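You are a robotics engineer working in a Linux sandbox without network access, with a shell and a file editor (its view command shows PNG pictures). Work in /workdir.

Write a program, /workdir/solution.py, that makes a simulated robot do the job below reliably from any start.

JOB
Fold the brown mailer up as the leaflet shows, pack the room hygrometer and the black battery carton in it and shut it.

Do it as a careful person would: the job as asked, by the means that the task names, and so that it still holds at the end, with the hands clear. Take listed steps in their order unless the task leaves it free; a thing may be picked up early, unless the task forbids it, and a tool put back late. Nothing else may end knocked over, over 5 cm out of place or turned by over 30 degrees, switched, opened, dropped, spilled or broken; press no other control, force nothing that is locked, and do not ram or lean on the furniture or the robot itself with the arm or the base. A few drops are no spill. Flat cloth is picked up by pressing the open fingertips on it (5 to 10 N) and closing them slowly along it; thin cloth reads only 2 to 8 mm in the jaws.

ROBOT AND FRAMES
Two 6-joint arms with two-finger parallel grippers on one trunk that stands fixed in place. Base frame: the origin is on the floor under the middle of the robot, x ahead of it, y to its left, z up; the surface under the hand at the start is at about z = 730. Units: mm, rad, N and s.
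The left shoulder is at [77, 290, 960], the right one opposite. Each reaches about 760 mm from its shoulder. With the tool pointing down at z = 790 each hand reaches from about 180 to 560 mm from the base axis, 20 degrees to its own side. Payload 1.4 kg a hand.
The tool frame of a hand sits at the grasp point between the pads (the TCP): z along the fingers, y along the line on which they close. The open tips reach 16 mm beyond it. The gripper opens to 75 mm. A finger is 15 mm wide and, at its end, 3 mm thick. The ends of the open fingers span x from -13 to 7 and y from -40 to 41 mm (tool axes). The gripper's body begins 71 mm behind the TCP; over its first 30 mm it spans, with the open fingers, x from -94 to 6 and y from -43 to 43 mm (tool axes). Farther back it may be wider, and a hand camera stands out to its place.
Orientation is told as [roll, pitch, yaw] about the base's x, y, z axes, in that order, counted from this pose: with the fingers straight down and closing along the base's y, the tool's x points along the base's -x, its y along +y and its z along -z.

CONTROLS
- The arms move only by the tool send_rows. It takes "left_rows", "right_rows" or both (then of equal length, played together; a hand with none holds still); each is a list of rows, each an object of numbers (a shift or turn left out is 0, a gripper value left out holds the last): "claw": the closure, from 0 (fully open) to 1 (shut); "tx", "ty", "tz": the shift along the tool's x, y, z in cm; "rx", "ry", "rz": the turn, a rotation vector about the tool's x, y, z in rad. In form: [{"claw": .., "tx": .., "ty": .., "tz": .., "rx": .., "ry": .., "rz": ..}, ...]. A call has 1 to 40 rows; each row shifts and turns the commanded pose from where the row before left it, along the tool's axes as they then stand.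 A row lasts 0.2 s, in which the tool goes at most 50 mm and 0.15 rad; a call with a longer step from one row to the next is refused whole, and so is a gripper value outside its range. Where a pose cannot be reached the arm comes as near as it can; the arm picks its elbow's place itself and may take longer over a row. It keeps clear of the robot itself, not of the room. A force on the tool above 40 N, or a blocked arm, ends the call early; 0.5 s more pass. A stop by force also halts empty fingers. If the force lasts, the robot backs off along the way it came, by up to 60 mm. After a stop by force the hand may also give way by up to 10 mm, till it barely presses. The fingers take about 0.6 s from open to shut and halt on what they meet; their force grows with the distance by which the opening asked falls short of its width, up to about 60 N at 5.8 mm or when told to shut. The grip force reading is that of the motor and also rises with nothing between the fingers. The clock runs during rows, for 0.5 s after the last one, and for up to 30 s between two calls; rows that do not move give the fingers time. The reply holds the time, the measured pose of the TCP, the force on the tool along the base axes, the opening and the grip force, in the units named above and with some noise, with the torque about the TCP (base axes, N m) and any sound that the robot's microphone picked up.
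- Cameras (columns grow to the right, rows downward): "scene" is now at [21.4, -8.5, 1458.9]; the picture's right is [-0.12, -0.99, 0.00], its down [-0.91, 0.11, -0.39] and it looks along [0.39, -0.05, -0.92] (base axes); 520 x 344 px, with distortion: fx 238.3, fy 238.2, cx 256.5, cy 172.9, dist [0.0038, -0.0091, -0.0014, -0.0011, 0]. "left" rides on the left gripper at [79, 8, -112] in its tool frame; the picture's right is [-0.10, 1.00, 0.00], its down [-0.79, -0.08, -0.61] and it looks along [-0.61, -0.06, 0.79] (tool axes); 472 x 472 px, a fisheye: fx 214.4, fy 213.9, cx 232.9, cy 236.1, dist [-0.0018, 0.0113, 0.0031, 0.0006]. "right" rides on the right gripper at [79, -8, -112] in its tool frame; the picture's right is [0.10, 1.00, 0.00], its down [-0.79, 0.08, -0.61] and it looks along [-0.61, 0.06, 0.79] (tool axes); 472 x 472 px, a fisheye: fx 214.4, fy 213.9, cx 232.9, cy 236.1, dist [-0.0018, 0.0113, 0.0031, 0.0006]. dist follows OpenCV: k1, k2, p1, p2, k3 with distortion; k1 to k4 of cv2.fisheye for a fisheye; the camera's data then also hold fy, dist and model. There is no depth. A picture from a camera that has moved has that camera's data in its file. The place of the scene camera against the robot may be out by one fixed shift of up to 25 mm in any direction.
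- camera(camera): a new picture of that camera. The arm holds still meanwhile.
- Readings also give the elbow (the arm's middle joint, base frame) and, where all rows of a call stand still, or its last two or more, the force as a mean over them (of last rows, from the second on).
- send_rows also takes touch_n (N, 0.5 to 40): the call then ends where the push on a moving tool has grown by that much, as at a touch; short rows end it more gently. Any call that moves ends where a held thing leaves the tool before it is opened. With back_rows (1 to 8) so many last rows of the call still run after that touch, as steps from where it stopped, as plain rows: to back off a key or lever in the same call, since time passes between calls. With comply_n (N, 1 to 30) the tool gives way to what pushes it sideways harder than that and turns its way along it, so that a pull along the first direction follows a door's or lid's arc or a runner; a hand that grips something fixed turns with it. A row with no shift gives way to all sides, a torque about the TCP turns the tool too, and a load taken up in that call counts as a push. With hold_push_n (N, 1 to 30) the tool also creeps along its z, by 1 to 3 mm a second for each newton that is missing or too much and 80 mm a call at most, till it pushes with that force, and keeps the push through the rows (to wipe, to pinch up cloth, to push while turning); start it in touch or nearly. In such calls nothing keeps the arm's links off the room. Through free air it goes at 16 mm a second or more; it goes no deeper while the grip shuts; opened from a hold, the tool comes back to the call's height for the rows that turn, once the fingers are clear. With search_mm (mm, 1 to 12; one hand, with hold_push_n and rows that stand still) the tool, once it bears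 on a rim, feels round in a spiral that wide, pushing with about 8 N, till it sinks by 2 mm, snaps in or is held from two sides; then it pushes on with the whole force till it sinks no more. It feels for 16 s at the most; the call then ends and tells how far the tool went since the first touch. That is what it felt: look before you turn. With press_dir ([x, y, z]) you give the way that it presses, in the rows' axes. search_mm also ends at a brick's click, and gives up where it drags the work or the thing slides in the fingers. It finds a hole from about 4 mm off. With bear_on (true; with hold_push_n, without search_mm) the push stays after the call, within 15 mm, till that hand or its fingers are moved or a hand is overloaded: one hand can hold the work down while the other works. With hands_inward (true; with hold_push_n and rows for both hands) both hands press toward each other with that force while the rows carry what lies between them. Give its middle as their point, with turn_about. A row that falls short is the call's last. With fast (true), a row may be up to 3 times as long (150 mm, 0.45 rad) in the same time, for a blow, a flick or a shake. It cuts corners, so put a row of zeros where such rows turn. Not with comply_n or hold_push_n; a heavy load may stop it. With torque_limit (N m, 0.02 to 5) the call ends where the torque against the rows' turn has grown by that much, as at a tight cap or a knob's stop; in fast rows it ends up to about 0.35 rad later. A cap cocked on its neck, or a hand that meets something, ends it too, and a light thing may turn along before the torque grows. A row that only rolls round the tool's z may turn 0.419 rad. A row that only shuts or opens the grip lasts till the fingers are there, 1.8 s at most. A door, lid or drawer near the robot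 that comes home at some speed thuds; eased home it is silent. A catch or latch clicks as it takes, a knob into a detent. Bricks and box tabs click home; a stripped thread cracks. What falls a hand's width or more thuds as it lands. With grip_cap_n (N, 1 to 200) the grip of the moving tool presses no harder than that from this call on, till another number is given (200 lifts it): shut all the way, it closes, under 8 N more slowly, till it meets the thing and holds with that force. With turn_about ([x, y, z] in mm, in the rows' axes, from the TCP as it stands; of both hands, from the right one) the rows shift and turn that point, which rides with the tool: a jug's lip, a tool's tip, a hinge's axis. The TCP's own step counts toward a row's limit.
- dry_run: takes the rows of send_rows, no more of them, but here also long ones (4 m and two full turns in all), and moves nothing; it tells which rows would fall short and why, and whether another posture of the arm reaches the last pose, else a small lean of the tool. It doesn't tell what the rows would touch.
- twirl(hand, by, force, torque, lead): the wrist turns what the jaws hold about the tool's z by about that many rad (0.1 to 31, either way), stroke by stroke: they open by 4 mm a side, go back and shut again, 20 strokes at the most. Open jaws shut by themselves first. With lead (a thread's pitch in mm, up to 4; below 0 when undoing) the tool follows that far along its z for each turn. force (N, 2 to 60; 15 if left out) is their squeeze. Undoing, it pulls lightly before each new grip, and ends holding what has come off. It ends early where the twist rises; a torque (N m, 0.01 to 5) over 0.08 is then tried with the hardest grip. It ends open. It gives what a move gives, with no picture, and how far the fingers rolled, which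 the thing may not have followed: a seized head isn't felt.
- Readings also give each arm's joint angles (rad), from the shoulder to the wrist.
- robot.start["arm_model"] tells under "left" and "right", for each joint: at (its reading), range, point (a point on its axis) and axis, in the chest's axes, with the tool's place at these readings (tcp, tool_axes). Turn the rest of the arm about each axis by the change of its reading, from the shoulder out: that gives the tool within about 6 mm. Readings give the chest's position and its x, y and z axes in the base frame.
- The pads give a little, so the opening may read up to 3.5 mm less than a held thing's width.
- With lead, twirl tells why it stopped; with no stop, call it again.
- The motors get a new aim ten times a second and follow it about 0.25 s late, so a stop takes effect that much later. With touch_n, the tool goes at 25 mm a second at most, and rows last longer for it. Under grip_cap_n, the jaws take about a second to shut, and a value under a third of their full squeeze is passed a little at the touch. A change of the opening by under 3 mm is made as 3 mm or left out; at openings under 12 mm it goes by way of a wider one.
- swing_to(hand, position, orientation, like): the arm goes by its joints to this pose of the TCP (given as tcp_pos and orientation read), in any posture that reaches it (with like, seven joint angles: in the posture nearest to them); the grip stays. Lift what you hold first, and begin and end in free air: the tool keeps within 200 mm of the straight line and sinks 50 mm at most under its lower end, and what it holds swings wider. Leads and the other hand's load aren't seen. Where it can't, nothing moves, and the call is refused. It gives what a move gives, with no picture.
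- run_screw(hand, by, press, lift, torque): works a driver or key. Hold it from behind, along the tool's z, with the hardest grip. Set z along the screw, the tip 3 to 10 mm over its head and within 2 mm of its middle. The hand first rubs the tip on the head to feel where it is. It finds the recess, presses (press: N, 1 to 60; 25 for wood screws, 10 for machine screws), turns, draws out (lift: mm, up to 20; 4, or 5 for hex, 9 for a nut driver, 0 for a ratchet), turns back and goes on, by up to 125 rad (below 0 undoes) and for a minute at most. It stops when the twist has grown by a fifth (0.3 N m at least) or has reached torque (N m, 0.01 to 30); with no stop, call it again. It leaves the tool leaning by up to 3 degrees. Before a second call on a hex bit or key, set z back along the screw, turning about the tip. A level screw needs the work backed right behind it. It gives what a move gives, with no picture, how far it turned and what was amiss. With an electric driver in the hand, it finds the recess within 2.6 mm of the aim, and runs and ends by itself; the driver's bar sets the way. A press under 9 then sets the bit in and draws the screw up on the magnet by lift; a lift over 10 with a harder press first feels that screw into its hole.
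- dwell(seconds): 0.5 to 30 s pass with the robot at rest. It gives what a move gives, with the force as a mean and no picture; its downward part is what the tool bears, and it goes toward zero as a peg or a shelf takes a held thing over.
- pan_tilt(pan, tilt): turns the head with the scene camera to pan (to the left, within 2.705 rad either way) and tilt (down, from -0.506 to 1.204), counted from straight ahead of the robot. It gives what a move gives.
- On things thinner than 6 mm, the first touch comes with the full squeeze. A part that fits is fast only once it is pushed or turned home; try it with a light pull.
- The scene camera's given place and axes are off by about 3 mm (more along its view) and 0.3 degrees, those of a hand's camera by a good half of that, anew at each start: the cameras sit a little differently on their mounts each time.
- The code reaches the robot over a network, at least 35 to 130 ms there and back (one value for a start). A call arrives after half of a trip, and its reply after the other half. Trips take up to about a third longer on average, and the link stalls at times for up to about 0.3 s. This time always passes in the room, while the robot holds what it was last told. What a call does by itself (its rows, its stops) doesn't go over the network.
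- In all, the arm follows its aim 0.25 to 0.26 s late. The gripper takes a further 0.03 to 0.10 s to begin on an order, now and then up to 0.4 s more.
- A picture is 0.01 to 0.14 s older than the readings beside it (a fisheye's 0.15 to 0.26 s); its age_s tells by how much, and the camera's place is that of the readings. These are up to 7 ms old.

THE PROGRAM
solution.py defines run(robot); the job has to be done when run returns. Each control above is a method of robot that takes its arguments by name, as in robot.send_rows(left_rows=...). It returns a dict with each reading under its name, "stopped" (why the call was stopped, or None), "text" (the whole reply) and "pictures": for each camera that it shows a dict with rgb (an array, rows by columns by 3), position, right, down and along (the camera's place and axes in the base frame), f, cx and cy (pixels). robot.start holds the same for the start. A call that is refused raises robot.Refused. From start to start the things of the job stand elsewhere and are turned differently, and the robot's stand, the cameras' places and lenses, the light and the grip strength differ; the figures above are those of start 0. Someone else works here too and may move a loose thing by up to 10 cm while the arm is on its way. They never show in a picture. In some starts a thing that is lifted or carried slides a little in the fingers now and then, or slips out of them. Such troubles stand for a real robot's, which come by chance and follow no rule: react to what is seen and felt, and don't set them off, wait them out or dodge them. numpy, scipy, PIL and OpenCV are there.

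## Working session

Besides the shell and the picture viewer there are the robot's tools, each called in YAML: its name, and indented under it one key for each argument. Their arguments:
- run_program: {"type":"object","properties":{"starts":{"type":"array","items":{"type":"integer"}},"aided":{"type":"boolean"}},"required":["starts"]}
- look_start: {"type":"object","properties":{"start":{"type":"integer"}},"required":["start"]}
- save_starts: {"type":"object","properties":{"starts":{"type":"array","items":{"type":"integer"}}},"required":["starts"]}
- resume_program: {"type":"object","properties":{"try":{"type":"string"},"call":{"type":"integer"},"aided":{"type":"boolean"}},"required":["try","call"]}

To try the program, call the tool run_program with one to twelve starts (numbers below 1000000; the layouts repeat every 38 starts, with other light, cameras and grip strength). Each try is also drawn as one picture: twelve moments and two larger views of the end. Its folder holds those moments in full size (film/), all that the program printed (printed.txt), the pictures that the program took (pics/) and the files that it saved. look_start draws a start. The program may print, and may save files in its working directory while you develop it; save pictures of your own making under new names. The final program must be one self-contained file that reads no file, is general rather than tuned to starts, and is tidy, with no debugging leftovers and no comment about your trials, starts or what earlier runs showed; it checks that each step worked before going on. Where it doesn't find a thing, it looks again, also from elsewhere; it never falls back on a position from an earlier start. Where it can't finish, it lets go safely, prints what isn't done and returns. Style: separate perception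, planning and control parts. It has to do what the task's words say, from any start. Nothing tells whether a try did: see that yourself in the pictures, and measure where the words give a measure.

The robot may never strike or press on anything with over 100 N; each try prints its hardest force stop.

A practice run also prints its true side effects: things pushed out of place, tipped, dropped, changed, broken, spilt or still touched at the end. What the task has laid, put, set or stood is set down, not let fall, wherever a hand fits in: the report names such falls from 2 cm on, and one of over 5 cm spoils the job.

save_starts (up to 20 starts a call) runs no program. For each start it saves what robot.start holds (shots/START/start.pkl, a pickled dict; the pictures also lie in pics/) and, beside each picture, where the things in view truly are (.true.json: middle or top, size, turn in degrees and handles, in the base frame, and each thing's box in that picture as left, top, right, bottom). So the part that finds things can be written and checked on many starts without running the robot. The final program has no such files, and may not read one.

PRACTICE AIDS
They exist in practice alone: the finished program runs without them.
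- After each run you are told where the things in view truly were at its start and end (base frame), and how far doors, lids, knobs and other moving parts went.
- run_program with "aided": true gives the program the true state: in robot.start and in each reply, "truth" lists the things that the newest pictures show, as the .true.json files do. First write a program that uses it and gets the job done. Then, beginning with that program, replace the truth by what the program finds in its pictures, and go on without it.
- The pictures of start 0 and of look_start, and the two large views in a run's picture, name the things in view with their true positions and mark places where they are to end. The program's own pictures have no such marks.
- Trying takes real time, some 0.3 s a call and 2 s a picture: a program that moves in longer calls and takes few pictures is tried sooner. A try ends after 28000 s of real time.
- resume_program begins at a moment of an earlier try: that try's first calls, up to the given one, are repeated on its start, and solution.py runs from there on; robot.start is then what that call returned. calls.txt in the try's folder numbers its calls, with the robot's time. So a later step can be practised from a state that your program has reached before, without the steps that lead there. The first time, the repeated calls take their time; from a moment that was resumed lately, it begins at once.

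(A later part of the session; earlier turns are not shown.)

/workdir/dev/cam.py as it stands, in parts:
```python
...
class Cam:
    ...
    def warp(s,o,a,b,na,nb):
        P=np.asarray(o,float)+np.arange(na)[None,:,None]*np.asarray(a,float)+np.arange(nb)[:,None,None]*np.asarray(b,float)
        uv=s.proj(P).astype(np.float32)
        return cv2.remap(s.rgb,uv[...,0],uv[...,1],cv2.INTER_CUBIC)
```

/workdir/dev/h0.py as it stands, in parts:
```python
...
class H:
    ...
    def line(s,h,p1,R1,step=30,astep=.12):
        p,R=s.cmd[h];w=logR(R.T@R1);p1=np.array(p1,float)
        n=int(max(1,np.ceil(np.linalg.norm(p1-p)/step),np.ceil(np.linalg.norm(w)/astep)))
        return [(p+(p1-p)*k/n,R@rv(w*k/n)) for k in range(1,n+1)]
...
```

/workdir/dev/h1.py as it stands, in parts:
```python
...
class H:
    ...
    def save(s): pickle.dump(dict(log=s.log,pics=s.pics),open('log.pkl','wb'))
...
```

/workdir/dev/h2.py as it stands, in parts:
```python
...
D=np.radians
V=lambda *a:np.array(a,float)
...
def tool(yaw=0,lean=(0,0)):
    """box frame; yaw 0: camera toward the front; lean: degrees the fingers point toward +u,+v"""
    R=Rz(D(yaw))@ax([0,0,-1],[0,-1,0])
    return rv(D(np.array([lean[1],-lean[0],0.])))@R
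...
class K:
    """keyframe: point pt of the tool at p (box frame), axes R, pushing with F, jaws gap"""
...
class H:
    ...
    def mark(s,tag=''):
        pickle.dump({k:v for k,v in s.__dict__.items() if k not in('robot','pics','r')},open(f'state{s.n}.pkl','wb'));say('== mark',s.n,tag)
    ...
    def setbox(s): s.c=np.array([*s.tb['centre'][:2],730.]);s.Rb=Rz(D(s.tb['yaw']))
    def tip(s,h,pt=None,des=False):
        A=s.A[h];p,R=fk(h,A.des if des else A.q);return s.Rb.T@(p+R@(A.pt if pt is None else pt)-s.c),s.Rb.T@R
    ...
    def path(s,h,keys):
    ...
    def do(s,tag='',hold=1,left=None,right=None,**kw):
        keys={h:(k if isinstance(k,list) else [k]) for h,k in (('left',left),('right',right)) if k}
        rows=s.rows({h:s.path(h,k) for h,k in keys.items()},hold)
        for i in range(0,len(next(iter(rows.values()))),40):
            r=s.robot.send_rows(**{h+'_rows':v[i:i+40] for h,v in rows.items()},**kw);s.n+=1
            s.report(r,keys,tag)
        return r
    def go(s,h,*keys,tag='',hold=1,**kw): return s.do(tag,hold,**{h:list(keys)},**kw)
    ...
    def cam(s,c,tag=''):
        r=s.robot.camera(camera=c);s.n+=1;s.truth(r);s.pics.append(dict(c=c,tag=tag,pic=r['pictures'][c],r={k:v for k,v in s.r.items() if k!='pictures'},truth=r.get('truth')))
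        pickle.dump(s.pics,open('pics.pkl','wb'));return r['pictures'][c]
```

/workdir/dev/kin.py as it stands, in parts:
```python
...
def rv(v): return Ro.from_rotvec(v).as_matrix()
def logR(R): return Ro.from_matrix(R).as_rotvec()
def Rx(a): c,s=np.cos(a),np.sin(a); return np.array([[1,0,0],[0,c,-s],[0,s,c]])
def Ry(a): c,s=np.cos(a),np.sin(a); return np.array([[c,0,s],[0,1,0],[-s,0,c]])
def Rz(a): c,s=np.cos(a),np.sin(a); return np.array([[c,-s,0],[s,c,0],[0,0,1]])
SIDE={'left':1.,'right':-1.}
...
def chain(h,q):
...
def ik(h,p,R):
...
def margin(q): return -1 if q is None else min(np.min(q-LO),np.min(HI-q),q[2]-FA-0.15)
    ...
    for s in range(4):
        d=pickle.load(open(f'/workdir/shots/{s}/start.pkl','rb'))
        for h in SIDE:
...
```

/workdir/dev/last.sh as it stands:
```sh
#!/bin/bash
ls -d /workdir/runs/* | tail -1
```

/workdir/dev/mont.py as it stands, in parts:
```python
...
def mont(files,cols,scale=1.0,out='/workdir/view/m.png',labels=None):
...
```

```bash
cd /workdir; cat > solution.py <<'E'
import sys; sys.path.insert(0,'/workdir/dev')
from h2 import *
def pinch(s,h,u,lean,cap,dn,angs,tag):
    s.setbox();up=V(0,0,1);pt=(1,39,16)
    p=V(u,-57,3)
    s.go(h,K(p+up*25,tool(-90,(0,lean)),(0,0,0),75,pt,joint=True),tag=tag)
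    s.go(h,K(p,step=10))
    s.go(h,K(F=-up*dn))
    s.go(h,K(gap=55,n=4),grip_cap_n=cap)
    g=s.r[h+'_finger_gap'];pt=(1,g/2+1.5,16)
    if g>60:
      p=s.tip(h,pt)[0]
      for a in angs:
        s.go(h,K(p,tool(-90,(0,lean-a)),pt=pt),tag=f'lift{a}',hold=0)
        if s.ang['F']<a/2-4: break
    s.go(h,K(gap=75,n=2),K(F=(0,0,0)),K(p+V(0,-15,40)),tag='off')
def run(robot):
    s=H(robot)
    A,B='left','right'
    s.do(left=K((-60,-95,120),tool(-90,(0,0)),gap=75,joint=True))
    for lean,cap,dn in ((6,10,22),(4,10,22),(2,10,22),(8,10,22)):
        pinch(s,A,-40,lean,cap,dn,[4,8,12,16,22,30],f'front {lean} {cap} {dn}')
        if s.ang['F']>5: break
    s.cam('scene')
E
```

```text
(no output)
```

run_program:
  starts: [5]
  aided: true

```text
start 5: the program ran to its end; ended at 40 s after 18 calls; force stops 0; side effects: none; picture: runs/019_start5/film.png
truly, at the start (base frame, mm): brown mailer middle [383.0, 107.0, 731.0], turned -93.0 degrees; room hygrometer middle [391.0, 439.0, 740.0], turned -163.0 degrees; brown mailer inside top [387.0, 107.0, 733.0], turned -93.0 degrees; black battery carton middle [382.0, -193.0, 738.0], turned -78.0 degrees; brown mailer right front ear middle [279.0, -23.0, 731.0], turned to -0.0 degrees (shut 90.0, open 0.0); brown mailer right wall top middle [374.0, -68.0, 731.0], turned to 0.0 degrees (shut 90.0, open 0.0); brown mailer right outer wall middle [375.0, -33.0, 731.0], turned to 0.0 degrees (shut 90.0, open 0.0); brown mailer right inner wall middle [372.0, -102.0, 731.0], turned to 0.0 degrees (shut 90.0, open 0.0); brown mailer front wall middle [285.0, 112.0, 731.0], turned to 0.0 degrees (shut 90.0, open 0.0); brown mailer right back ear middle [472.0, -33.0, 731.0], turned to 0.0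 degrees (shut 90.0, open 0.0); brown mailer back wall middle [481.0, 102.0, 731.0], turned to -0.0 degrees (shut 90.0, open 0.0); brown mailer left inner wall middle [394.0, 316.0, 731.0], turned to 0.0 degrees (shut 90.0, open 0.0); brown mailer left front ear middle [294.0, 247.0, 731.0], turned to -0.0 degrees (shut 90.0, open 0.0); brown mailer left wall top middle [392.0, 281.0, 731.0], turned to 0.0 degrees (shut 90.0, open 0.0); shield roof middle [495.0, 598.0, 738.0], turned -90.0 degrees; brown mailer right lid wing middle [572.0, -24.0, 731.0], turned to 0.0 degrees (shut 90.0, open 0.0)
truly, at the end (base frame, mm): brown mailer middle [380.0, 107.0, 732.0], turned -93.0 degrees; room hygrometer middle [391.0, 439.0, 740.0], turned -163.0 degrees; brown mailer inside top [384.0, 107.0, 733.0], turned -93.0 degrees; black battery carton middle [382.0, -193.0, 738.0], turned -78.0 degrees; brown mailer front wall middle [283.0, 112.0, 737.0], turned to 9.6 degrees (shut 90.0, open 0.0); brown mailer left front ear middle [291.0, 247.0, 737.0], turned to 0.0 degrees (shut 90.0, open 0.0); brown mailer left outer wall middle [387.0, 247.0, 732.0], turned to 0.0 degrees (shut 90.0, open 0.0); brown mailer left wall top middle [389.0, 282.0, 732.0], turned to -0.0 degrees (shut 90.0, open 0.0); brown mailer left inner wall middle [391.0, 316.0, 732.0], turned to -0.0 degrees (shut 90.0, open 0.0); brown mailer right front ear middle [277.0, -23.0, 737.0], turned to 0.0 degrees (shut 90.0, open 0.0); brown mailer back wall middle [478.0, 102.0, 732.0], turned to -0.0 degrees (shut 90.0, open 0.0); brown mailer left back ear middle [484.0, 237.0, 732.0], turned to 0.0 degrees (shut 90.0, open 0.0); brown mailer right outer wall middle [373.0, -33.0, 732.0], turned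 to 0.0 degrees (shut 90.0, open 0.0); brown mailer right wall top middle [371.0, -68.0, 732.0], turned to 0.0 degrees (shut 90.0, open 0.0); brown mailer right inner wall middle [370.0, -102.0, 732.0], turned to -0.0 degrees (shut 90.0, open 0.0); brown mailer right back ear middle [470.0, -32.0, 732.0], turned to 0.0 degrees (shut 90.0, open 0.0)
truly, parts that move: brown mailer right front ear turns from 90 (shut) to 0 (open) degrees: -0 at the start, -0 to -0 on the way, 0 at the end; brown mailer right wall top turns from 90 (shut) to 0 (open) degrees: 0 at the start, 0 to 0 on the way, 0 at the end; brown mailer right outer wall turns from 90 (shut) to 0 (open) degrees: 0 at the start, 0 to 0 on the way, 0 at the end; brown mailer right inner wall turns from 90 (shut) to 0 (open) degrees: 0 at the start, 0 to 0 on the way, -0 at the end; brown mailer front wall turns from 90 (shut) to 0 (open) degrees: 0 at the start, 0 to 30.4 on the way, 9.6 at the end; brown mailer right back ear turns from 90 (shut) to 0 (open) degrees: 0 at the start, 0 to 0 on the way, 0 at the end; brown mailer back wall turns from 90 (shut) to 0 (open) degrees: -0 at the start, -0 to -0 on the way, -0 at the end; brown mailer left inner wall turns from 90 (shut) to 0 (open) degrees: 0 at the start, 0 to 0 on the way, -0 at the end
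```

```bash
cd /workdir; cat $(sh dev/last.sh)/log.txt
```

```text
1  l -58,-99,116 e2,-4,-4 r-1,-1,0 F-1,0,2 g75 box0,0,1,y-93,t0   
2 front 6 10 22 l -44,-60,25 e-4,-3,-3 r-1,0,0 F-0,1,1 g75 box0,0,1,y-93,t0   
3  l -45,-62,6 e-5,-5,3 r-1,1,0 F-1,-0,11 g75 box0,0,1,y-93,t0   
4  l -45,-69,-0 e-5,-12,-3 r-3,1,-0 F2,5,30 g74 box0,0,1,y-93,t0   
5  l -46,-74,-2 e-6,-17,-5 r-4,1,0 F1,2,29 g59 box0,-4,2,y-93,t0   
6 off l -40,-72,43 e-0,0,0 r-0,-0,0 F1,1,-2 g75 box0,-1,2,y-93,t0   
7 front 4 10 22 l -39,-56,27 e1,1,-1 r0,0,0 F-1,-1,1 g75 box0,0,2,y-93,t0   
8  l -43,-62,3 e-3,-5,-0 r-1,1,0 F0,-2,5 g75 box0,0,2,y-93,t0   
9  l -44,-68,-2 e-4,-11,-5 r-2,1,0 F2,-1,28 g75 box0,0,2,y-93,t0   
10  l -44,-67,-1 e-4,-10,-4 r-2,1,0 F4,-1,28 g66 box0,-2,2,y-93,t0   
11 lift4 l -43,-68,-0 e2,3,1 r1,1,-0 F3,-4,26 g66 box0,-2,2,y-93,t0 F=2  
12 lift8 l -43,-67,-0 e1,4,1 r1,1,-0 F2,-2,24 g65 box0,-2,2,y-93,t0 F=6  
13 lift12 l -44,-67,-1 e1,5,1 r1,1,-0 F2,-2,22 g65 box0,-2,2,y-93,t0 F=10  
14 lift16 l -44,-66,-1 e1,5,0 r1,1,-1 F2,-2,22 g65 box0,-2,1,y-93,t0 F=15  
15 lift22 l -44,-65,-2 e0,6,-0 r1,1,-1 F2,-2,22 g65 box0,-2,1,y-93,t0 F=22  
16 lift30 l -45,-65,-3 e-1,6,-2 r1,1,-1 F1,0,20 g64 box0,-2,1,y-93,t0 F=30  
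17 off l -46,-87,38 e-2,-1,-1 r-0,-0,0 F1,3,-1 g74 box0,-2,2,y-93,t0 F=10  
```

```bash
cd /workdir; cat > dev/t3.py <<'E'
import sys; sys.path.insert(0,'/workdir/dev')
from h2 import *
Rb=Rz(D(-90))
def ok(h,c,p,R,pt):
    R=Rb@R;return margin(ik(h,V(*c,730)+Rb@V(*p)-R@V(*pt),R))
for cx in (350,400):
  for u in (-90,-40,40):
    o=[]
    for sl in (-20,0,20,40):
        R0=Ry(D(-sl))@tool(-90)
        a=0
        while a<90 and ok('left',(cx,0),(u,-62,3),Rx(D(-a))@R0,(1,35,16))>0.03: a+=2
        o.append(a)
    print(cx,u,o,Ry(D(-20))@tool(-90)[:,2],Rx(D(-20))@tool(-90)[:,2])
E
python3 dev/t3.py; python3 - <<'E'
import json,glob,numpy as np
for s in range(38):
    t=json.load(open(glob.glob(f'/workdir/shots/{s}/**/*scene*.true.json',recursive=True)[0]))
    t=t if isinstance(t,list) else t.get('things',t)
    d={x['name']:x for x in t}
    m=d['brown mailer'];f=lambda n:[int(v) for v in d[n]['centre'][:2]] if n in d else None
    print(s,f('brown mailer'),m['yaw'],f('room hygrometer'),f('black battery carton'),[(n[:14],f(n)) for n in d if 'leaf' in n.lower()][:1],end=' | ' if s%2==0 else '\n')
E
```

```text
350 -90 [38, 50, 58, 66] [ 0.3  0.  -0.9] [ 0.  -0.3 -0.9]
350 -40 [30, 46, 56, 68] [ 0.3  0.  -0.9] [ 0.  -0.3 -0.9]
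350 40 [12, 36, 54, 70] [ 0.3  0.  -0.9] [ 0.  -0.3 -0.9]
400 -90 [30, 42, 50, 58] [ 0.3  0.  -0.9] [ 0.  -0.3 -0.9]
400 -40 [22, 38, 48, 60] [ 0.3  0.  -0.9] [ 0.  -0.3 -0.9]
400 40 [2, 28, 44, 62] [ 0.3  0.  -0.9] [ 0.  -0.3 -0.9]
0 [339, -16] -112.0 [310, 317] [350, -377] [] | 1 [306, -10] -52.0 [357, 378] [303, -278] []
2 [386, -88] -110.0 [356, 325] [393, -377] [] | 3 [384, 139] -97.0 [361, 440] [409, -230] []
4 [387, 26] -123.0 [334, 314] [332, -293] [] | 5 [383, 107] -93.0 [391, 439] [382, -193] []
6 [414, 13] -60.0 [458, 406] [421, -272] [] | 7 [352, 66] -104.0 [322, 367] [330, -233] []
8 [367, 66] -108.0 [346, 400] [346, -344] [] | 9 [417, 10] -63.0 [437, 317] [505, -390] []
10 [380, 104] -97.0 [322, 440] [334, -258] [] | 11 [341, 68] -78.0 [403, 375] [416, -227] []
12 [281, -85] -64.0 [260, 321] [302, -367] [] | 13 [353, 7] -78.0 [344, 325] [358, -284] []
14 [406, 105] -116.0 [423, 446] [456, -260] [] | 15 [338, 69] -101.0 [265, 370] [359, -254] []
16 [425, 52] 161.0 [396, 329] [415, -328] [] | 17 [390, -73] -78.0 [378, 293] [416, -388] []
18 [357, 118] -110.0 [358, 457] [449, -223] [] | 19 [435, -72] -106.0 [457, 234] [439, -444] []
20 [414, -91] -73.0 [514, 261] [493, -397] [] | 21 [281, -18] -118.0 [272, 274] [278, -413] []
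22 [399, 198] -60.0 [385, 477] [356, -237] [] | 23 [355, -6] -119.0 [314, 364] [340, -296] []
24 [359, 28] -87.0 [452, 359] [382, -278] [] | 25 [310, 91] -112.0 [346, 425] [397, -221] []
26 [314, 4] -67.0 [316, 338] [366, -301] [] | 27 [376, 4] -113.0 [303, 449] [409, -296] []
28 [311, 97] -64.0 [346, 437] [358, -261] [] | 29 [273, 132] -64.0 [280, 402] [270, -261] []
30 [407, -16] -51.0 [432, 295] [509, -361] [] | 31 [296, 30] -127.0 [257, 360] [348, -300] []
32 [403, -67] -103.0 [456, 305] [478, -382] [] | 33 [316, 45] -85.0 [335, 432] [345, -243] []
34 [369, -147] -55.0 [363, 228] [391, -428] [] | 35 [422, -53] -117.0 [514, 362] [462, -300] []
36 [454, 24] -136.0 [491, 297] [458, -345] [] | 37 [362, 122] -57.0 [358, 413] [365, -259] []
```

```bash
cd /workdir; cat > solution.py <<'E'
import sys; sys.path.insert(0,'/workdir/dev')
from h2 import *
up=V(0,0,1)
def pinch(s,h,u,R0,th0,angs,tag,cap=10,dn=18,lean=3,x=7,inset=10):
    s.setbox();pt=(x,39,16)
    p=V(u,-66.5+inset,3);hh=63*np.sin(D(th0))
    s.go(h,K(p+up*(15+hh),Rx(D(lean))@R0,(0,0,0),75,pt,joint=True),tag=tag)
    s.go(h,K(p,step=15),K(F=-up*dn))
    s.go(h,K(gap=0,n=4),grip_cap_n=cap)
    g=s.r[h+'_finger_gap'];pt=(x,g/2+1.5,16)
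    p=s.tip(h,pt,True)[0]
    for a in angs:
        s.go(h,K(p,Rx(D(lean-a))@R0,pt=pt),tag=f'lift{a}',hold=0)
    s.go(h,K(gap=min(75,g+25),n=2),K(F=(0,0,0)),K(p+V(0,-5,15+63*np.sin(D(th0+angs[-1]-20))),Rx(D(lean))@R0,gap=75),tag='off')
def run(robot):
    s=H(robot)
    A,B='left','right'
    R0=Ry(D(-20))@tool(-90)
    s.do(left=K((-60,-95,120),R0,gap=75,joint=True))
    pinch(s,A,-60,R0,0,[15,30,45],'p1')
    robot.dwell(seconds=10);s.n+=1;s.go(A,K())
    pinch(s,A,-60,R0,s.ang['F'],[15,30,45],'p2')
    pinch(s,A,-60,R0,s.ang['F'],[15,30,45],'p3')
    s.mark()
    pinch(s,A,-60,R0,s.ang['F'],[10,20],'p4')
    s.mark()
    s.cam('scene')
E
```

```text
(no output)
```

run_program:
  starts: [24]
  aided: true

```text
start 24: the program crashed; ended at 8 s after 3 calls; force stops 1, the hardest at 40 N; side effects: none; picture: runs/020_start24/film.png
truly, at the start (base frame, mm): brown mailer middle [359.0, 28.0, 731.0], turned -87.0 degrees; room hygrometer middle [452.0, 359.0, 740.0], turned 58.0 degrees; brown mailer inside top [363.0, 28.0, 733.0], turned -87.0 degrees; black battery carton middle [382.0, -278.0, 738.0], turned 76.0 degrees; brown mailer left wall top middle [348.0, 202.0, 731.0], turned to 0.0 degrees (shut 90.0, open 0.0); brown mailer left outer wall middle [351.0, 167.0, 731.0], turned to 0.0 degrees (shut 90.0, open 0.0); brown mailer left inner wall middle [346.0, 236.0, 731.0], turned to 0.0 degrees (shut 90.0, open 0.0); brown mailer left front ear middle [254.0, 156.0, 731.0], turned to -0.0 degrees (shut 90.0, open 0.0); brown mailer left back ear middle [447.0, 168.0, 731.0], turned to 0.0 degrees (shut 90.0, open 0.0); brown mailer right front ear middle [270.0, -113.0, 731.0], turned to -0.0 degrees (shut 90.0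, open 0.0); brown mailer right wall top middle [369.0, -147.0, 731.0], turned to 0.0 degrees (shut 90.0, open 0.0); brown mailer right outer wall middle [367.0, -112.0, 731.0], turned to 0.0 degrees (shut 90.0, open 0.0); brown mailer right inner wall middle [371.0, -181.0, 731.0], turned to 0.0 degrees (shut 90.0, open 0.0); brown mailer right back ear middle [463.0, -101.0, 731.0], turned to 0.0 degrees (shut 90.0, open 0.0); brown mailer front wall middle [261.0, 22.0, 731.0], turned to 0.0 degrees (shut 90.0, open 0.0); brown mailer back wall middle [457.0, 34.0, 731.0], turned to -0.0 degrees (shut 90.0, open 0.0)
truly, at the end (base frame, mm): brown mailer middle [359.0, 28.0, 731.0], turned -87.0 degrees; room hygrometer middle [452.0, 359.0, 740.0], turned 58.0 degrees; brown mailer inside top [363.0, 28.0, 733.0], turned -87.0 degrees; black battery carton middle [382.0, -278.0, 738.0], turned 76.0 degrees; brown mailer front wall middle [261.0, 22.0, 731.0], turned to 0.0 degrees (shut 90.0, open 0.0); brown mailer left front ear middle [254.0, 156.0, 731.0], turned to -0.0 degrees (shut 90.0, open 0.0); brown mailer left outer wall middle [351.0, 167.0, 731.0], turned to 0.0 degrees (shut 90.0, open 0.0); brown mailer left wall top middle [348.0, 202.0, 731.0], turned to 0.0 degrees (shut 90.0, open 0.0); brown mailer left inner wall middle [346.0, 236.0, 731.0], turned to 0.0 degrees (shut 90.0, open 0.0); brown mailer right front ear middle [270.0, -113.0, 731.0], turned to -0.0 degrees (shut 90.0, open 0.0); brown mailer back wall middle [457.0, 34.0, 731.0], turned to -0.0 degrees (shut 90.0, open 0.0); brown mailer left back ear middle [447.0, 168.0, 731.0], turned to 0.0 degrees (shut 90.0, open 0.0); brown mailer right outer wall middle [367.0, -112.0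, 731.0], turned to 0.0 degrees (shut 90.0, open 0.0); brown mailer right wall top middle [369.0, -147.0, 731.0], turned to 0.0 degrees (shut 90.0, open 0.0); brown mailer right inner wall middle [371.0, -181.0, 731.0], turned to 0.0 degrees (shut 90.0, open 0.0); brown mailer right back ear middle [463.0, -101.0, 731.0], turned to 0.0 degrees (shut 90.0, open 0.0)
truly, parts that move: brown mailer left wall top turns from 90 (shut) to 0 (open) degrees: 0 at the start, 0 to 0 on the way, 0 at the end; brown mailer left outer wall turns from 90 (shut) to 0 (open) degrees: 0 at the start, 0 to 0 on the way, 0 at the end; brown mailer left inner wall turns from 90 (shut) to 0 (open) degrees: 0 at the start, 0 to 0 on the way, 0 at the end; brown mailer left front ear turns from 90 (shut) to 0 (open) degrees: -0 at the start, -0 to -0 on the way, -0 at the end; brown mailer left back ear turns from 90 (shut) to 0 (open) degrees: 0 at the start, 0 to 0 on the way, 0 at the end; brown mailer right front ear turns from 90 (shut) to 0 (open) degrees: -0 at the start, -0 to -0 on the way, -0 at the end; brown mailer right wall top turns from 90 (shut) to 0 (open) degrees: 0 at the start, 0 to 0 on the way, 0 at the end; brown mailer right outer wall turns from 90 (shut) to 0 (open) degrees: 0 at the start, 0 to 0 on the way, 0 at the end
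Traceback (most recent call last):
  File "solution.py", line 20, in run
    pinch(s,A,-60,R0,0,[15,30,45],'p1')
    ~~~~~^^^^^^^^^^^^^^^^^^^^^^^^^^^^^^
  File "solution.py", line 8, in pinch
    s.go(h,K(p,step=15),K(F=-up*dn))
    ~~~~^^^^^^^^^^^^^^^^^^^^^^^^^^^^
  File "/workdir/dev/h2.py", line 81, in go
    def go(s,h,*keys,tag='',hold=1,**kw): return s.do(tag,hold,**{h:list(keys)},**kw)
                                                 ~~~~^^^^^^^^^^^^^^^^^^^^^^^^^^^^^^^^
  File "/workdir/dev/h2.py", line 79, in do
    s.report(r,keys,tag)
    ~~~~~~~~^^^^^^^^^^^^
  File "/workdir/dev/h2.py", line 94, in report
    if r['stopped'] or any('reach' in l for l in note): raise Exception('desync '+str(r['stopped'])+str(note))
                                                        ^^^^^^^^^^^^^^^^^^^^^^^^^^^^^^^^^^^^^^^^^^^^^^^^^^^^^^
Exception: desync stopped in row 3 (left hand): the force on the tool passed its limit at 40 N (the readings are from after the stop); the commanded pose is now the measured one['stops so far: 1, the hardest at 40 N', 'stopped in row 3 (left hand): the force on the tool passed its limit at 40 N (the readings are from after the stop); the commanded pose is now the measured one']
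```

```bash
cd /workdir; cat $(sh dev/last.sh)/log.txt
```

```text
1  l -61,-96,120 e-1,-1,0 r-0,0,0 F1,3,1 g75 box0,0,1,y-87,t0   
2 p1 l -64,-60,16 e-4,-3,-2 r-1,1,-0 F-0,1,2 g75 box0,0,1,y-87,t0   
3  l -68,-62,1 e-8,-6,-2 r-1,2,0 F-1,0,4 g75 box0,0,1,y-87,t0  stopped in row 3 (left hand): the force on the tool passed its limit at 40 N (the readings are from after the stop); the commanded pose is now the measured one ['stops so far: 1, the hardest at 40 N', 'stopped in row 3 (left hand): the force on the tool passed its limit at 40 N (the readings are from after the stop); the commanded pose is now the measured one']
```

```bash
cd /workdir; python3 - <<'E'
s=open('solution.py').read()
s=s.replace("s.go(h,K(p,step=15),K(F=-up*dn))","s.go(h,K(p+up*6,step=15),K(p,n=2),K(F=-up*dn,n=4))").replace('dn=18','dn=16')
open('solution.py','w').write(s)
E
```

```text
(no output)
```

run_program:
  starts: [24]
  aided: true

```text
start 24: the program crashed; ended at 8 s after 3 calls; force stops 0; side effects: none; picture: runs/021_start24/film.png
truly, at the start (base frame, mm): brown mailer middle [359.0, 28.0, 731.0], turned -87.0 degrees; room hygrometer middle [452.0, 359.0, 740.0], turned 58.0 degrees; brown mailer inside top [363.0, 28.0, 733.0], turned -87.0 degrees; black battery carton middle [382.0, -278.0, 738.0], turned 76.0 degrees; brown mailer left wall top middle [348.0, 202.0, 731.0], turned to 0.0 degrees (shut 90.0, open 0.0); brown mailer left outer wall middle [351.0, 167.0, 731.0], turned to 0.0 degrees (shut 90.0, open 0.0); brown mailer left inner wall middle [346.0, 236.0, 731.0], turned to 0.0 degrees (shut 90.0, open 0.0); brown mailer left front ear middle [254.0, 156.0, 731.0], turned to -0.0 degrees (shut 90.0, open 0.0); brown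 mailer left back ear middle [447.0, 168.0, 731.0], turned to 0.0 degrees (shut 90.0, open 0.0); brown mailer right front ear middle [270.0, -113.0, 731.0], turned to -0.0 degrees (shut 90.0, open 0.0); brown mailer right wall top middle [369.0, -147.0, 731.0], turned to 0.0 degrees (shut 90.0, open 0.0); brown mailer right outer wall middle [367.0, -112.0, 731.0], turned to 0.0 degrees (shut 90.0, open 0.0); brown mailer right inner wall middle [371.0, -181.0, 731.0], turned to 0.0 degrees (shut 90.0, open 0.0); brown mailer right back ear middle [463.0, -101.0, 731.0], turned to 0.0 degrees (shut 90.0, open 0.0); brown mailer front wall middle [261.0, 22.0, 731.0], turned to 0.0 degrees (shut 90.0, open 0.0); brown mailer back wall middle [457.0, 34.0, 731.0], turned to -0.0 degrees (shut 90.0, open 0.0)
truly, at the end (base frame, mm): brown mailer middle [359.0, 28.0, 731.0], turned -87.0 degrees; room hygrometer middle [452.0, 359.0, 740.0], turned 58.0 degrees; brown mailer inside top [363.0, 28.0, 733.0], turned -87.0 degrees; black battery carton middle [382.0, -278.0, 738.0], turned 76.0 degrees; brown mailer front wall middle [261.0, 22.0, 731.0], turned to 0.0 degrees (shut 90.0, open 0.0); brown mailer left front ear middle [254.0, 156.0, 731.0], turned to -0.0 degrees (shut 90.0, open 0.0); brown mailer left outer wall middle [351.0, 167.0, 731.0], turned to 0.0 degrees (shut 90.0, open 0.0); brown mailer left wall top middle [348.0, 202.0, 731.0], turned to 0.0 degrees (shut 90.0, open 0.0); brown mailer left inner wall middle [346.0, 236.0, 731.0], turned to 0.0 degrees (shut 90.0, open 0.0); brown mailer right front ear middle [270.0, -113.0, 731.0], turned to -0.0 degrees (shut 90.0, open 0.0); brown mailer back wall middle [457.0, 34.0, 731.0], turned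 to -0.0 degrees (shut 90.0, open 0.0); brown mailer left back ear middle [447.0, 168.0, 731.0], turned to 0.0 degrees (shut 90.0, open 0.0); brown mailer right outer wall middle [367.0, -112.0, 731.0], turned to 0.0 degrees (shut 90.0, open 0.0); brown mailer right wall top middle [369.0, -147.0, 731.0], turned to 0.0 degrees (shut 90.0, open 0.0); brown mailer right inner wall middle [371.0, -181.0, 731.0], turned to 0.0 degrees (shut 90.0, open 0.0); brown mailer right back ear middle [463.0, -101.0, 731.0], turned to 0.0 degrees (shut 90.0, open 0.0)
truly, parts that move: brown mailer left wall top turns from 90 (shut) to 0 (open) degrees: 0 at the start, 0 to 0 on the way, 0 at the end; brown mailer left outer wall turns from 90 (shut) to 0 (open) degrees: 0 at the start, 0 to 0 on the way, 0 at the end; brown mailer left inner wall turns from 90 (shut) to 0 (open) degrees: 0 at the start, 0 to 0 on the way, 0 at the end; brown mailer left front ear turns from 90 (shut) to 0 (open) degrees: -0 at the start, -0 to -0 on the way, -0 at the end; brown mailer left back ear turns from 90 (shut) to 0 (open) degrees: 0 at the start, 0 to 0 on the way, 0 at the end; brown mailer right front ear turns from 90 (shut) to 0 (open) degrees: -0 at the start, -0 to -0 on the way, -0 at the end; brown mailer right wall top turns from 90 (shut) to 0 (open) degrees: 0 at the start, 0 to 0 on the way, 0 at the end; brown mailer right outer wall turns from 90 (shut) to 0 (open) degrees: 0 at the start, 0 to 0 on the way, 0 at the end
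Traceback (most recent call last):
  File "solution.py", line 20, in run
    pinch(s,A,-60,R0,0,[15,30,45],'p1')
    ~~~~~^^^^^^^^^^^^^^^^^^^^^^^^^^^^^^
  File "solution.py", line 8, in pinch
    s.go(h,K(p+up*6,step=15),K(p,n=2),K(F=-up*dn,n=4))
    ~~~~^^^^^^^^^^^^^^^^^^^^^^^^^^^^^^^^^^^^^^^^^^^^^^
  File "/workdir/dev/h2.py", line 81, in go
    def go(s,h,*keys,tag='',hold=1,**kw): return s.do(tag,hold,**{h:list(keys)},**kw)
                                                 ~~~~^^^^^^^^^^^^^^^^^^^^^^^^^^^^^^^^
  File "/workdir/dev/h2.py", line 79, in do
    s.report(r,keys,tag)
    ~~~~~~~~^^^^^^^^^^^^
  File "/workdir/dev/h2.py", line 94, in report
    if r['stopped'] or any('reach' in l for l in note): raise Exception('desync '+str(r['stopped'])+str(note))
                                                        ^^^^^^^^^^^^^^^^^^^^^^^^^^^^^^^^^^^^^^^^^^^^^^^^^^^^^^
Exception: desync None["left hand out of reach, approached as far as the arm can: row 6 (row 6: the arm would meet the robot's body; short by 8.0 mm and 0.017 rad)"]
```

```bash
cd /workdir; cat $(sh dev/last.sh)/log.txt
```

```text
1  l -61,-97,121 e-1,-2,1 r-0,0,0 F1,3,1 g75 box0,0,1,y-87,t0   
2 p1 l -66,-60,15 e-6,-4,-3 r-1,1,0 F-0,1,2 g75 box0,0,1,y-87,t0   
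3  l -68,-61,-0 e-8,-5,-3 r-1,1,0 F-3,3,14 g74 box0,0,1,y-87,t0   ["left hand out of reach, approached as far as the arm can: row 6 (row 6: the arm would meet the robot's body; short by 8.0 mm and 0.017 rad)"]
```

```bash
cd /workdir; cat > dev/t4.py <<'E'
import sys,pickle,json,glob; sys.path.insert(0,'/workdir/dev')
from cam import *;from mont import mont
ims=[];labs=[]
for s in map(int,sys.argv[1:]):
    d=pickle.load(open(f'/workdir/shots/{s}/start.pkl','rb'));c=Cam(d['pictures']['scene'])
    im=c.warp([900,600,730],[0,-3,0],[-3,0,0],400,280)[...,::-1].copy()
    for x in range(100,900,100): cv2.line(im,(0,(900-x)//3),(12,(900-x)//3),(0,255,255));cv2.putText(im,str(x),(14,(900-x)//3+3),0,.3,(0,255,255));cv2.line(im,(195,(900-x)//3),(205,(900-x)//3),(0,255,255))
    ims.append(im);labs.append(str(s))
mont(ims,3,1,labels=labs)
E
python3 dev/t4.py 29 12 21 31 33 24 5 36 19 20 16 22
```

```text
(no output)
```

View /workdir/view/m.png

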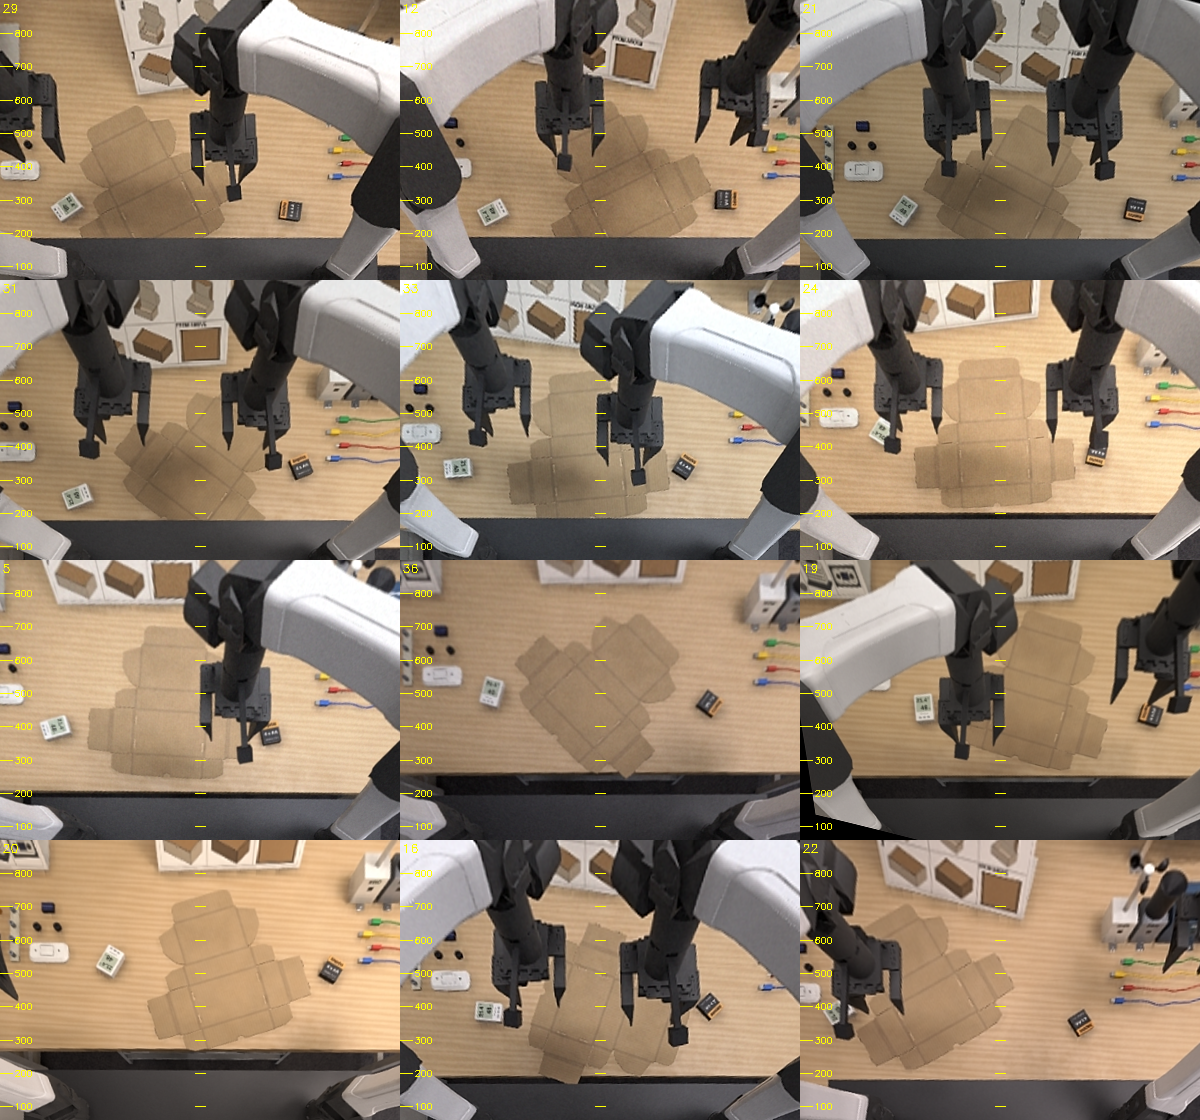

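```bash
cd /workdir; cat > solution.py <<'E'
import sys; sys.path.insert(0,'/workdir/dev')
from h2 import *
import re
Rb=Rz(D(-90))
def rows(poses):
    out=[]
    for (p,R),(p1,R1) in zip(poses,poses[1:]):
        t=R.T@(p1-p)/10;w=logR(R.T@R1);out.append({k:float(v) for k,v in dict(tx=t[0],ty=t[1],tz=t[2],rx=w[0],ry=w[1],rz=w[2]).items()})
    return out
def okpath(h,a,b):
    w=logR(a[1].T@b[1])
    return all(margin(ik(h,a[0]+(b[0]-a[0])*t,a[1]@rv(w*t)))>.03 for t in np.linspace(0,1,12))
def rnd(g,h,ml):
    a=g.uniform(0,2*np.pi);l=ml*np.sqrt(g.uniform())
    return Rb@tool(SIDE[h]*g.uniform(-140,80),(l*np.cos(a),l*np.sin(a)))
def run(robot):
    s=H(robot);g=np.random.default_rng(0);s.c=V(0,0,0);s.Rb=np.eye(3);out=[]
    s.do(left=K((380,250,850),Rb@tool(-30),gap=0,pt=(0,0,0),joint=True),right=K((250,-550,900),Rb@tool(-30),gap=0,pt=(0,0,0),joint=True))
    n=0
    while n<350:
        R=rnd(g,'left',65);y=g.uniform(0,330);z=g.uniform(735,850)
        a=(V(430,y,z+g.uniform(0,60)),R);b=(V(g.uniform(120,200),y,z),R)
        if not okpath('left',s.A['left'].cmd,a): continue
        for k in range(8):
            if okpath('left',a,b): break
            b=(b[0]+(a[0]-b[0])*.1,R)
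        else: continue
        r=robot.dry_run(left_rows=rows([s.A['left'].cmd,a,b]));n+=1;out.append(dict(a=a,b=b,o=s.A['right'].cmd,text=r['text'],kind='body'))
    for p,R in (((400,-40,750),tool(0)),((400,-40,750),tool(90,(-20,0))),((380,0,750),tool(30,(-35,10))),((420,-80,800),tool(120,(-10,-15))),((430,-20,750),tool(-30,(-30,20))),((400,-60,750),tool(60,(-50,0)))):
        s.go('right',K(V(*p)+(0,0,20),Rb@R,joint=True));n=0
        while n<110:
            R=rnd(g,'left',50);x=g.uniform(280,520);z=g.uniform(740,900)
            a=(V(x,240,z),R);b=(V(x+g.uniform(-50,50),-80,z),R)
            if not okpath('left',s.A['left'].cmd,a): continue
            for k in range(8):
                if okpath('left',a,b): break
                b=(b[0]+(a[0]-b[0])*.1,R)
            else: continue
            r=robot.dry_run(left_rows=rows([s.A['left'].cmd,a,b]));n+=1;out.append(dict(a=a,b=b,o=s.A['right'].cmd,om=s.A['right'].q,text=r['text'],kind='arm'))
        pickle.dump(out,open('/workdir/dev/probe.pkl','wb'))
E
```

```text
(no output)
```

run_program:
  starts: [20]
  aided: true

```text
start 20: the program ran to its end; ended at 134 s after 1017 calls; force stops 0; side effects: none; picture: runs/022_start20/film.png
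truly, at the start (base frame, mm): brown mailer middle [414.0, -91.0, 731.0], turned -73.0 degrees; room hygrometer middle [514.0, 261.0, 740.0], turned 60.0 degrees; brown mailer inside top [418.0, -90.0, 733.0], turned -73.0 degrees; black battery carton middle [493.0, -397.0, 738.0], turned -121.0 degrees; shield roof middle [545.0, 448.0, 738.0], turned -90.0 degrees; spacer middle [534.0, 550.0, 743.0], turned -90.0 degrees; brown mailer right front ear middle [361.0, -248.0, 731.0], turned to -0.0 degrees (shut 90.0, open 0.0); blue plug middle [524.0, -500.0, 736.0], turned 0.0 degrees; spacer middle [578.0, 550.0, 743.0], turned -90.0 degrees; brown mailer left inner wall middle [354.0, 109.0, 731.0], turned to 0.0 degrees (shut 90.0, open 0.0); thumb nut middle [618.0, 420.0, 737.0], turned -90.0 degrees; brown mailer right inner wall middle [475.0, -291.0, 731.0], turned to 0.0 degrees (shut 90.0, open 0.0); thumb nut middle [618.0, 480.0, 737.0], turned -90.0 degrees; right peg strip middle [600.0, 550.0, 736.0], turned -90.0 degrees; red plug middle [563.0, -528.0, 736.0], turned 0.0 degrees; brown mailer right wall top middle [465.0, -259.0, 731.0], turned to 0.0 degrees (shut 90.0, open 0.0)
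truly, at the end (base frame, mm): brown mailer middle [414.0, -91.0, 731.0], turned -73.0 degrees; room hygrometer middle [514.0, 261.0, 740.0], turned 60.0 degrees; brown mailer inside top [418.0, -90.0, 733.0], turned -73.0 degrees; black battery carton middle [493.0, -397.0, 738.0], turned -121.0 degrees; brown mailer front wall middle [321.0, -119.0, 731.0], turned to 0.0 degrees (shut 90.0, open 0.0); brown mailer left outer wall middle [374.0, 43.0, 731.0], turned to 0.0 degrees (shut 90.0, open 0.0); brown mailer back wall middle [508.0, -63.0, 731.0], turned to -0.0 degrees (shut 90.0, open 0.0); brown mailer left front ear middle [283.0, 10.0, 731.0], turned to -0.0 degrees (shut 90.0, open 0.0); brown mailer left wall top middle [364.0, 76.0, 731.0], turned to 0.0 degrees (shut 90.0, open 0.0); brown mailer left back ear middle [468.0, 66.0, 731.0], turned to 0.0 degrees (shut 90.0, open 0.0); brown mailer right outer wall middle [455.0, -225.0, 731.0], turned to 0.0 degrees (shut 90.0, open 0.0); brown mailer left inner wall middle [354.0, 109.0, 731.0], turned to 0.0 degrees (shut 90.0, open 0.0); brown mailer right front ear middle [361.0, -248.0, 731.0], turned to -0.0 degrees (shut 90.0, open 0.0); brown mailer right back ear middle [546.0, -192.0, 731.0], turned to 0.0 degrees (shut 90.0, open 0.0); brown mailer lid middle [601.0, -35.0, 731.0], turned to 0.0 degrees (shut 90.0, open 0.0); brown mailer right wall top middle [465.0, -259.0, 731.0], turned to 0.0 degrees (shut 90.0, open 0.0)
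truly, parts that move: brown mailer right front ear turns from 90 (shut) to 0 (open) degrees: -0 at the start, -0 to -0 on the way, -0 at the end; brown mailer left inner wall turns from 90 (shut) to 0 (open) degrees: 0 at the start, 0 to 0 on the way, 0 at the end; brown mailer right inner wall turns from 90 (shut) to 0 (open) degrees: 0 at the start, 0 to 0 on the way, 0 at the end; brown mailer right wall top turns from 90 (shut) to 0 (open) degrees: 0 at the start, 0 to 0 on the way, 0 at the end; brown mailer left wall top turns from 90 (shut) to 0 (open) degrees: 0 at the start, 0 to 0 on the way, 0 at the end; brown mailer left back ear turns from 90 (shut) to 0 (open) degrees: 0 at the start, 0 to 0 on the way, 0 at the end; brown mailer left outer wall turns from 90 (shut) to 0 (open) degrees: 0 at the start, 0 to 0 on the way, 0 at the end; brown mailer left lid wing turns from 90 (shut) to 0 (open) degrees: 0 at the start, 0 to 0 on the way, 0 at the end
```

```bash
cd /workdir; python3 -c "
import pickle
o=pickle.load(open('dev/probe.pkl','rb'));print(len(o))
for i in (0,1,2,3,400,401,402): print(o[i]['text'][:420],'\n')"
```

```text
1010
left hand would fall short: row 2 (row 2: the arm would meet the robot's body; short by 39.0 mm and 0.0 rad; no clear posture reaches the last pose from here; it does with the tool turned by [-0.419, -0.122, -0.279] rad about the base axes) 

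left hand would fall short: row 2 (row 2: the arm would meet the robot's body; short by 48.0 mm and 0.0 rad; no clear posture reaches the last pose from here) 

left hand would fall short: row 2 (row 2: the arm would meet the robot's body; short by 59.0 mm and 0.0 rad; no clear posture reaches the last pose from here; it does with the tool turned by [-0.209, 0.07, -0.14] rad about the base axes) 

left hand would fall short: row 2 (row 2: the arm would meet the robot's body; short by 110.0 mm and 0.0 rad; no clear posture reaches the last pose from here) 

left hand would fall short: row 2 (row 2: the arm would meet the other arm; short by 103.0 mm and 0.0 rad; no clear posture reaches the last pose from here) 

left hand would fall short: row 2 (row 2: the arm would meet the other arm; short by 40.0 mm and 0.0 rad; no clear posture reaches the last pose from here; it does with the tool turned by [0.209, -0.157, 0.017] rad about the base axes) 

left hand would fall short: row 2 (row 2: the arm would meet the other arm; short by 175.0 mm and 0.0 rad; no clear posture reaches the last pose from here; it does with the tool turned by [0.07, -0.227, -0.105] rad about the base axes) 
```

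```bash
cd /workdir; cat > dev/fitc.py <<'E'
import sys,pickle,re;sys.path.insert(0,'/workdir/dev')
from kin import *
from scipy.optimize import least_squares
np.set_printoptions(precision=0,suppress=True,linewidth=160)
O=pickle.load(open('dev/probe.pkl','rb'))
def frames(h,q):
    p,R,P,A=chain(h,q);return p,R*np.array([1,SIDE[h],1]),P
body=[];arm=[];free=[]
for o in O:
    m=re.search(r'row (\d): the arm would meet (the robot.s body|the other arm); short by ([\d.]+) mm',o['text'])
    a,b=o['a'],o['b'];d=(b[0]-a[0]);d/=np.linalg.norm(d)
    oth=frames('right',ik('right',*o['o']))
    if m and m[1]=='2':
        f=frames('left',ik('left',b[0]-d*float(m[3]),b[1]));(body if 'body' in m[2] else arm).append((f,oth))
    elif 'short' not in o['text']: free.append((frames('left',ik('left',*b)),oth))
print(len(body),len(arm),len(free))
def st(L,i): return [np.array([l[i][k] for l in L]) for k in range(3)]
S0=np.array([[0,0,0,20],[-30,0,-40,30],[-75,22,-88,32],[-75,-22,-88,32],[-15,22,-88,32],[-15,-22,-88,32],[79,8,-112,35],[30,0,-130,20],[-44,0,-130,40],[-44,0,-175,45]],float)
def sph(x,F):
    p,R,P=F;S=x[:S0.size].reshape(-1,4);e=x[S0.size:]
    c=p[:,None]+np.einsum('nij,kj->nki',R,S[:,:3])
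    o=np.stack([P[:,3],(P[:,3]+P[:,4])/2,P[:,3]*.75+P[:,2]*.25,P[:,3]*.5+P[:,2]*.5],1)
    return np.concatenate([c,o],1),np.r_[S[:,3],e[0],e[1],e[2],e[2]]
def sm(d): m=d.min(1,keepdims=True);return m[:,0]-1.5*np.log(np.exp(-(d-m)/1.5).sum(1))
def dbody(x,F):
    c,r=sph(x,F);x0,z1,z0=x[-3:]
    a=c[...,0]-x0;b=np.maximum(c[...,2]-z1,z0-c[...,2])
    return sm(np.hypot(np.maximum(a,0),np.maximum(b,0))+np.minimum(np.maximum(a,b),0)-r)
def darm(x,F,G):
    c,r=sph(x,F);c2,r2=sph(x,G)
    return sm((np.linalg.norm(c[:,:,None]-c2[:,None],axis=-1)-r[:,None]-r2).reshape(len(c),-1))
B,A1,A2,F1,F2=st(body,0),st(arm,0),st(arm,1),st(free,0),st(free,1)
x0=np.r_[S0.ravel(),50,50,45,145,830,790]
res=lambda x:np.r_[dbody(x,B),darm(x,A1,A2),np.minimum(dbody(x,F1),0),np.minimum(darm(x,F1,F2),0),(x-x0)*.12]
r=least_squares(res,x0,loss='soft_l1',f_scale=4,max_nfev=60);x=r.x
print(x[:S0.size].reshape(-1,4),x[S0.size:])
for v in (dbody(x,B),darm(x,A1,A2)): print(np.percentile(v,[2,10,25,50,75,90,98]))
np.save('dev/coll.npy',x)
E
python3 dev/fitc.py
```

```text
302 460 243
[[  11.   12.  -12.   15.]
 [ -43.  -28.  -20.   11.]
 [ -94.   30.  -69.   12.]
 [ -97.  -43.  -77.   13.]
 [   6.   60.  -78.    0.]
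 [  -7.  -55.  -73.   12.]
 [  99.   11. -125.   19.]
 [  54.   -8. -146.    3.]
 [ -42.  -33. -145.   13.]
 [ -92.   24. -183.   33.]] [ 28.  54.  54. 150. 860. 782.]
[-11.  -6.  -3.  -0.   3.   8.  20.]
[-23. -12.  -5.   1.   8.  18.  35.]
```

```bash
cd /workdir; python3 - <<'E'
s=open('dev/fitc.py').read()
import re
s=re.sub(r"S0=np.array.*\n","""S0=np.array([[0,0,5,14],[-15,0,-15,18],[-35,0,-38,20],[-75,0,-58,20],[-8,0,-45,22]]+[[x,y,-86,20] for x in(-84,-44,-4) for y in(-32,0,32)]+[[x,0,z,17] for x in(68,92) for z in(-108,-130)]+[[20,0,-130,14],[45,0,-130,14]]+[[-44,0,z,36] for z in(-115,-140,-165,-190)]+[[-80,0,-166,25],[-10,0,-166,25]],float)\n""",s)
s=s.replace("x0=np.r_[S0.ravel(),50,50,45,145,830,790]","x0=np.r_[S0.ravel(),42,42,42,145,835,790]").replace("(x-x0)*.12","(x-x0)*.35").replace('max_nfev=60','max_nfev=40')
open('dev/fitc.py','w').write(s)
E
time python3 dev/fitc.py
```

```text
302 460 243
[[  21.  -10.   22.    9.]
 [ -22.   17.  -24.    5.]
 [ -43.  -34.  -22.    8.]
 [ -97.   14.  -23.   11.]
 [ -10.    3.  -49.    5.]
 [-102.  -47.  -80.   12.]
 [ -82.   13.  -68.    6.]
 [-101.   37.  -85.    8.]
 [ -55.  -57.  -89.    8.]
 [ -54.   -1.  -98.    1.]
 [ -43.   36.  -90.    2.]
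 [  -4.  -57.  -74.   11.]
 [   3.    1.  -77.   -1.]
 [  13.   50.  -52.    7.]
 [  77.  -11. -104.    4.]
 [  64.    6. -119.    6.]
 [ 109.   37. -104.    2.]
 [ 107.    3. -132.   15.]
 [  11.  -17. -121.    1.]
 [  58.   -5. -147.    7.]
 [ -34.  -14. -129.    3.]
 [ -58.   -4. -151.   11.]
 [ -58.  -50. -170.   12.]
 [ -43.    2. -201.   36.]
 [-120.   28. -192.   18.]
 [ -60.   63. -163.   18.]] [ 45.  30.  36. 144. 859. 781.]
[-11.  -5.  -3.  -0.   3.   7.  17.]
[-14.  -7.  -3.   0.   4.  11.  27.]
real	2m12.117s
user	1m53.792s
sys	0m20.682s
```

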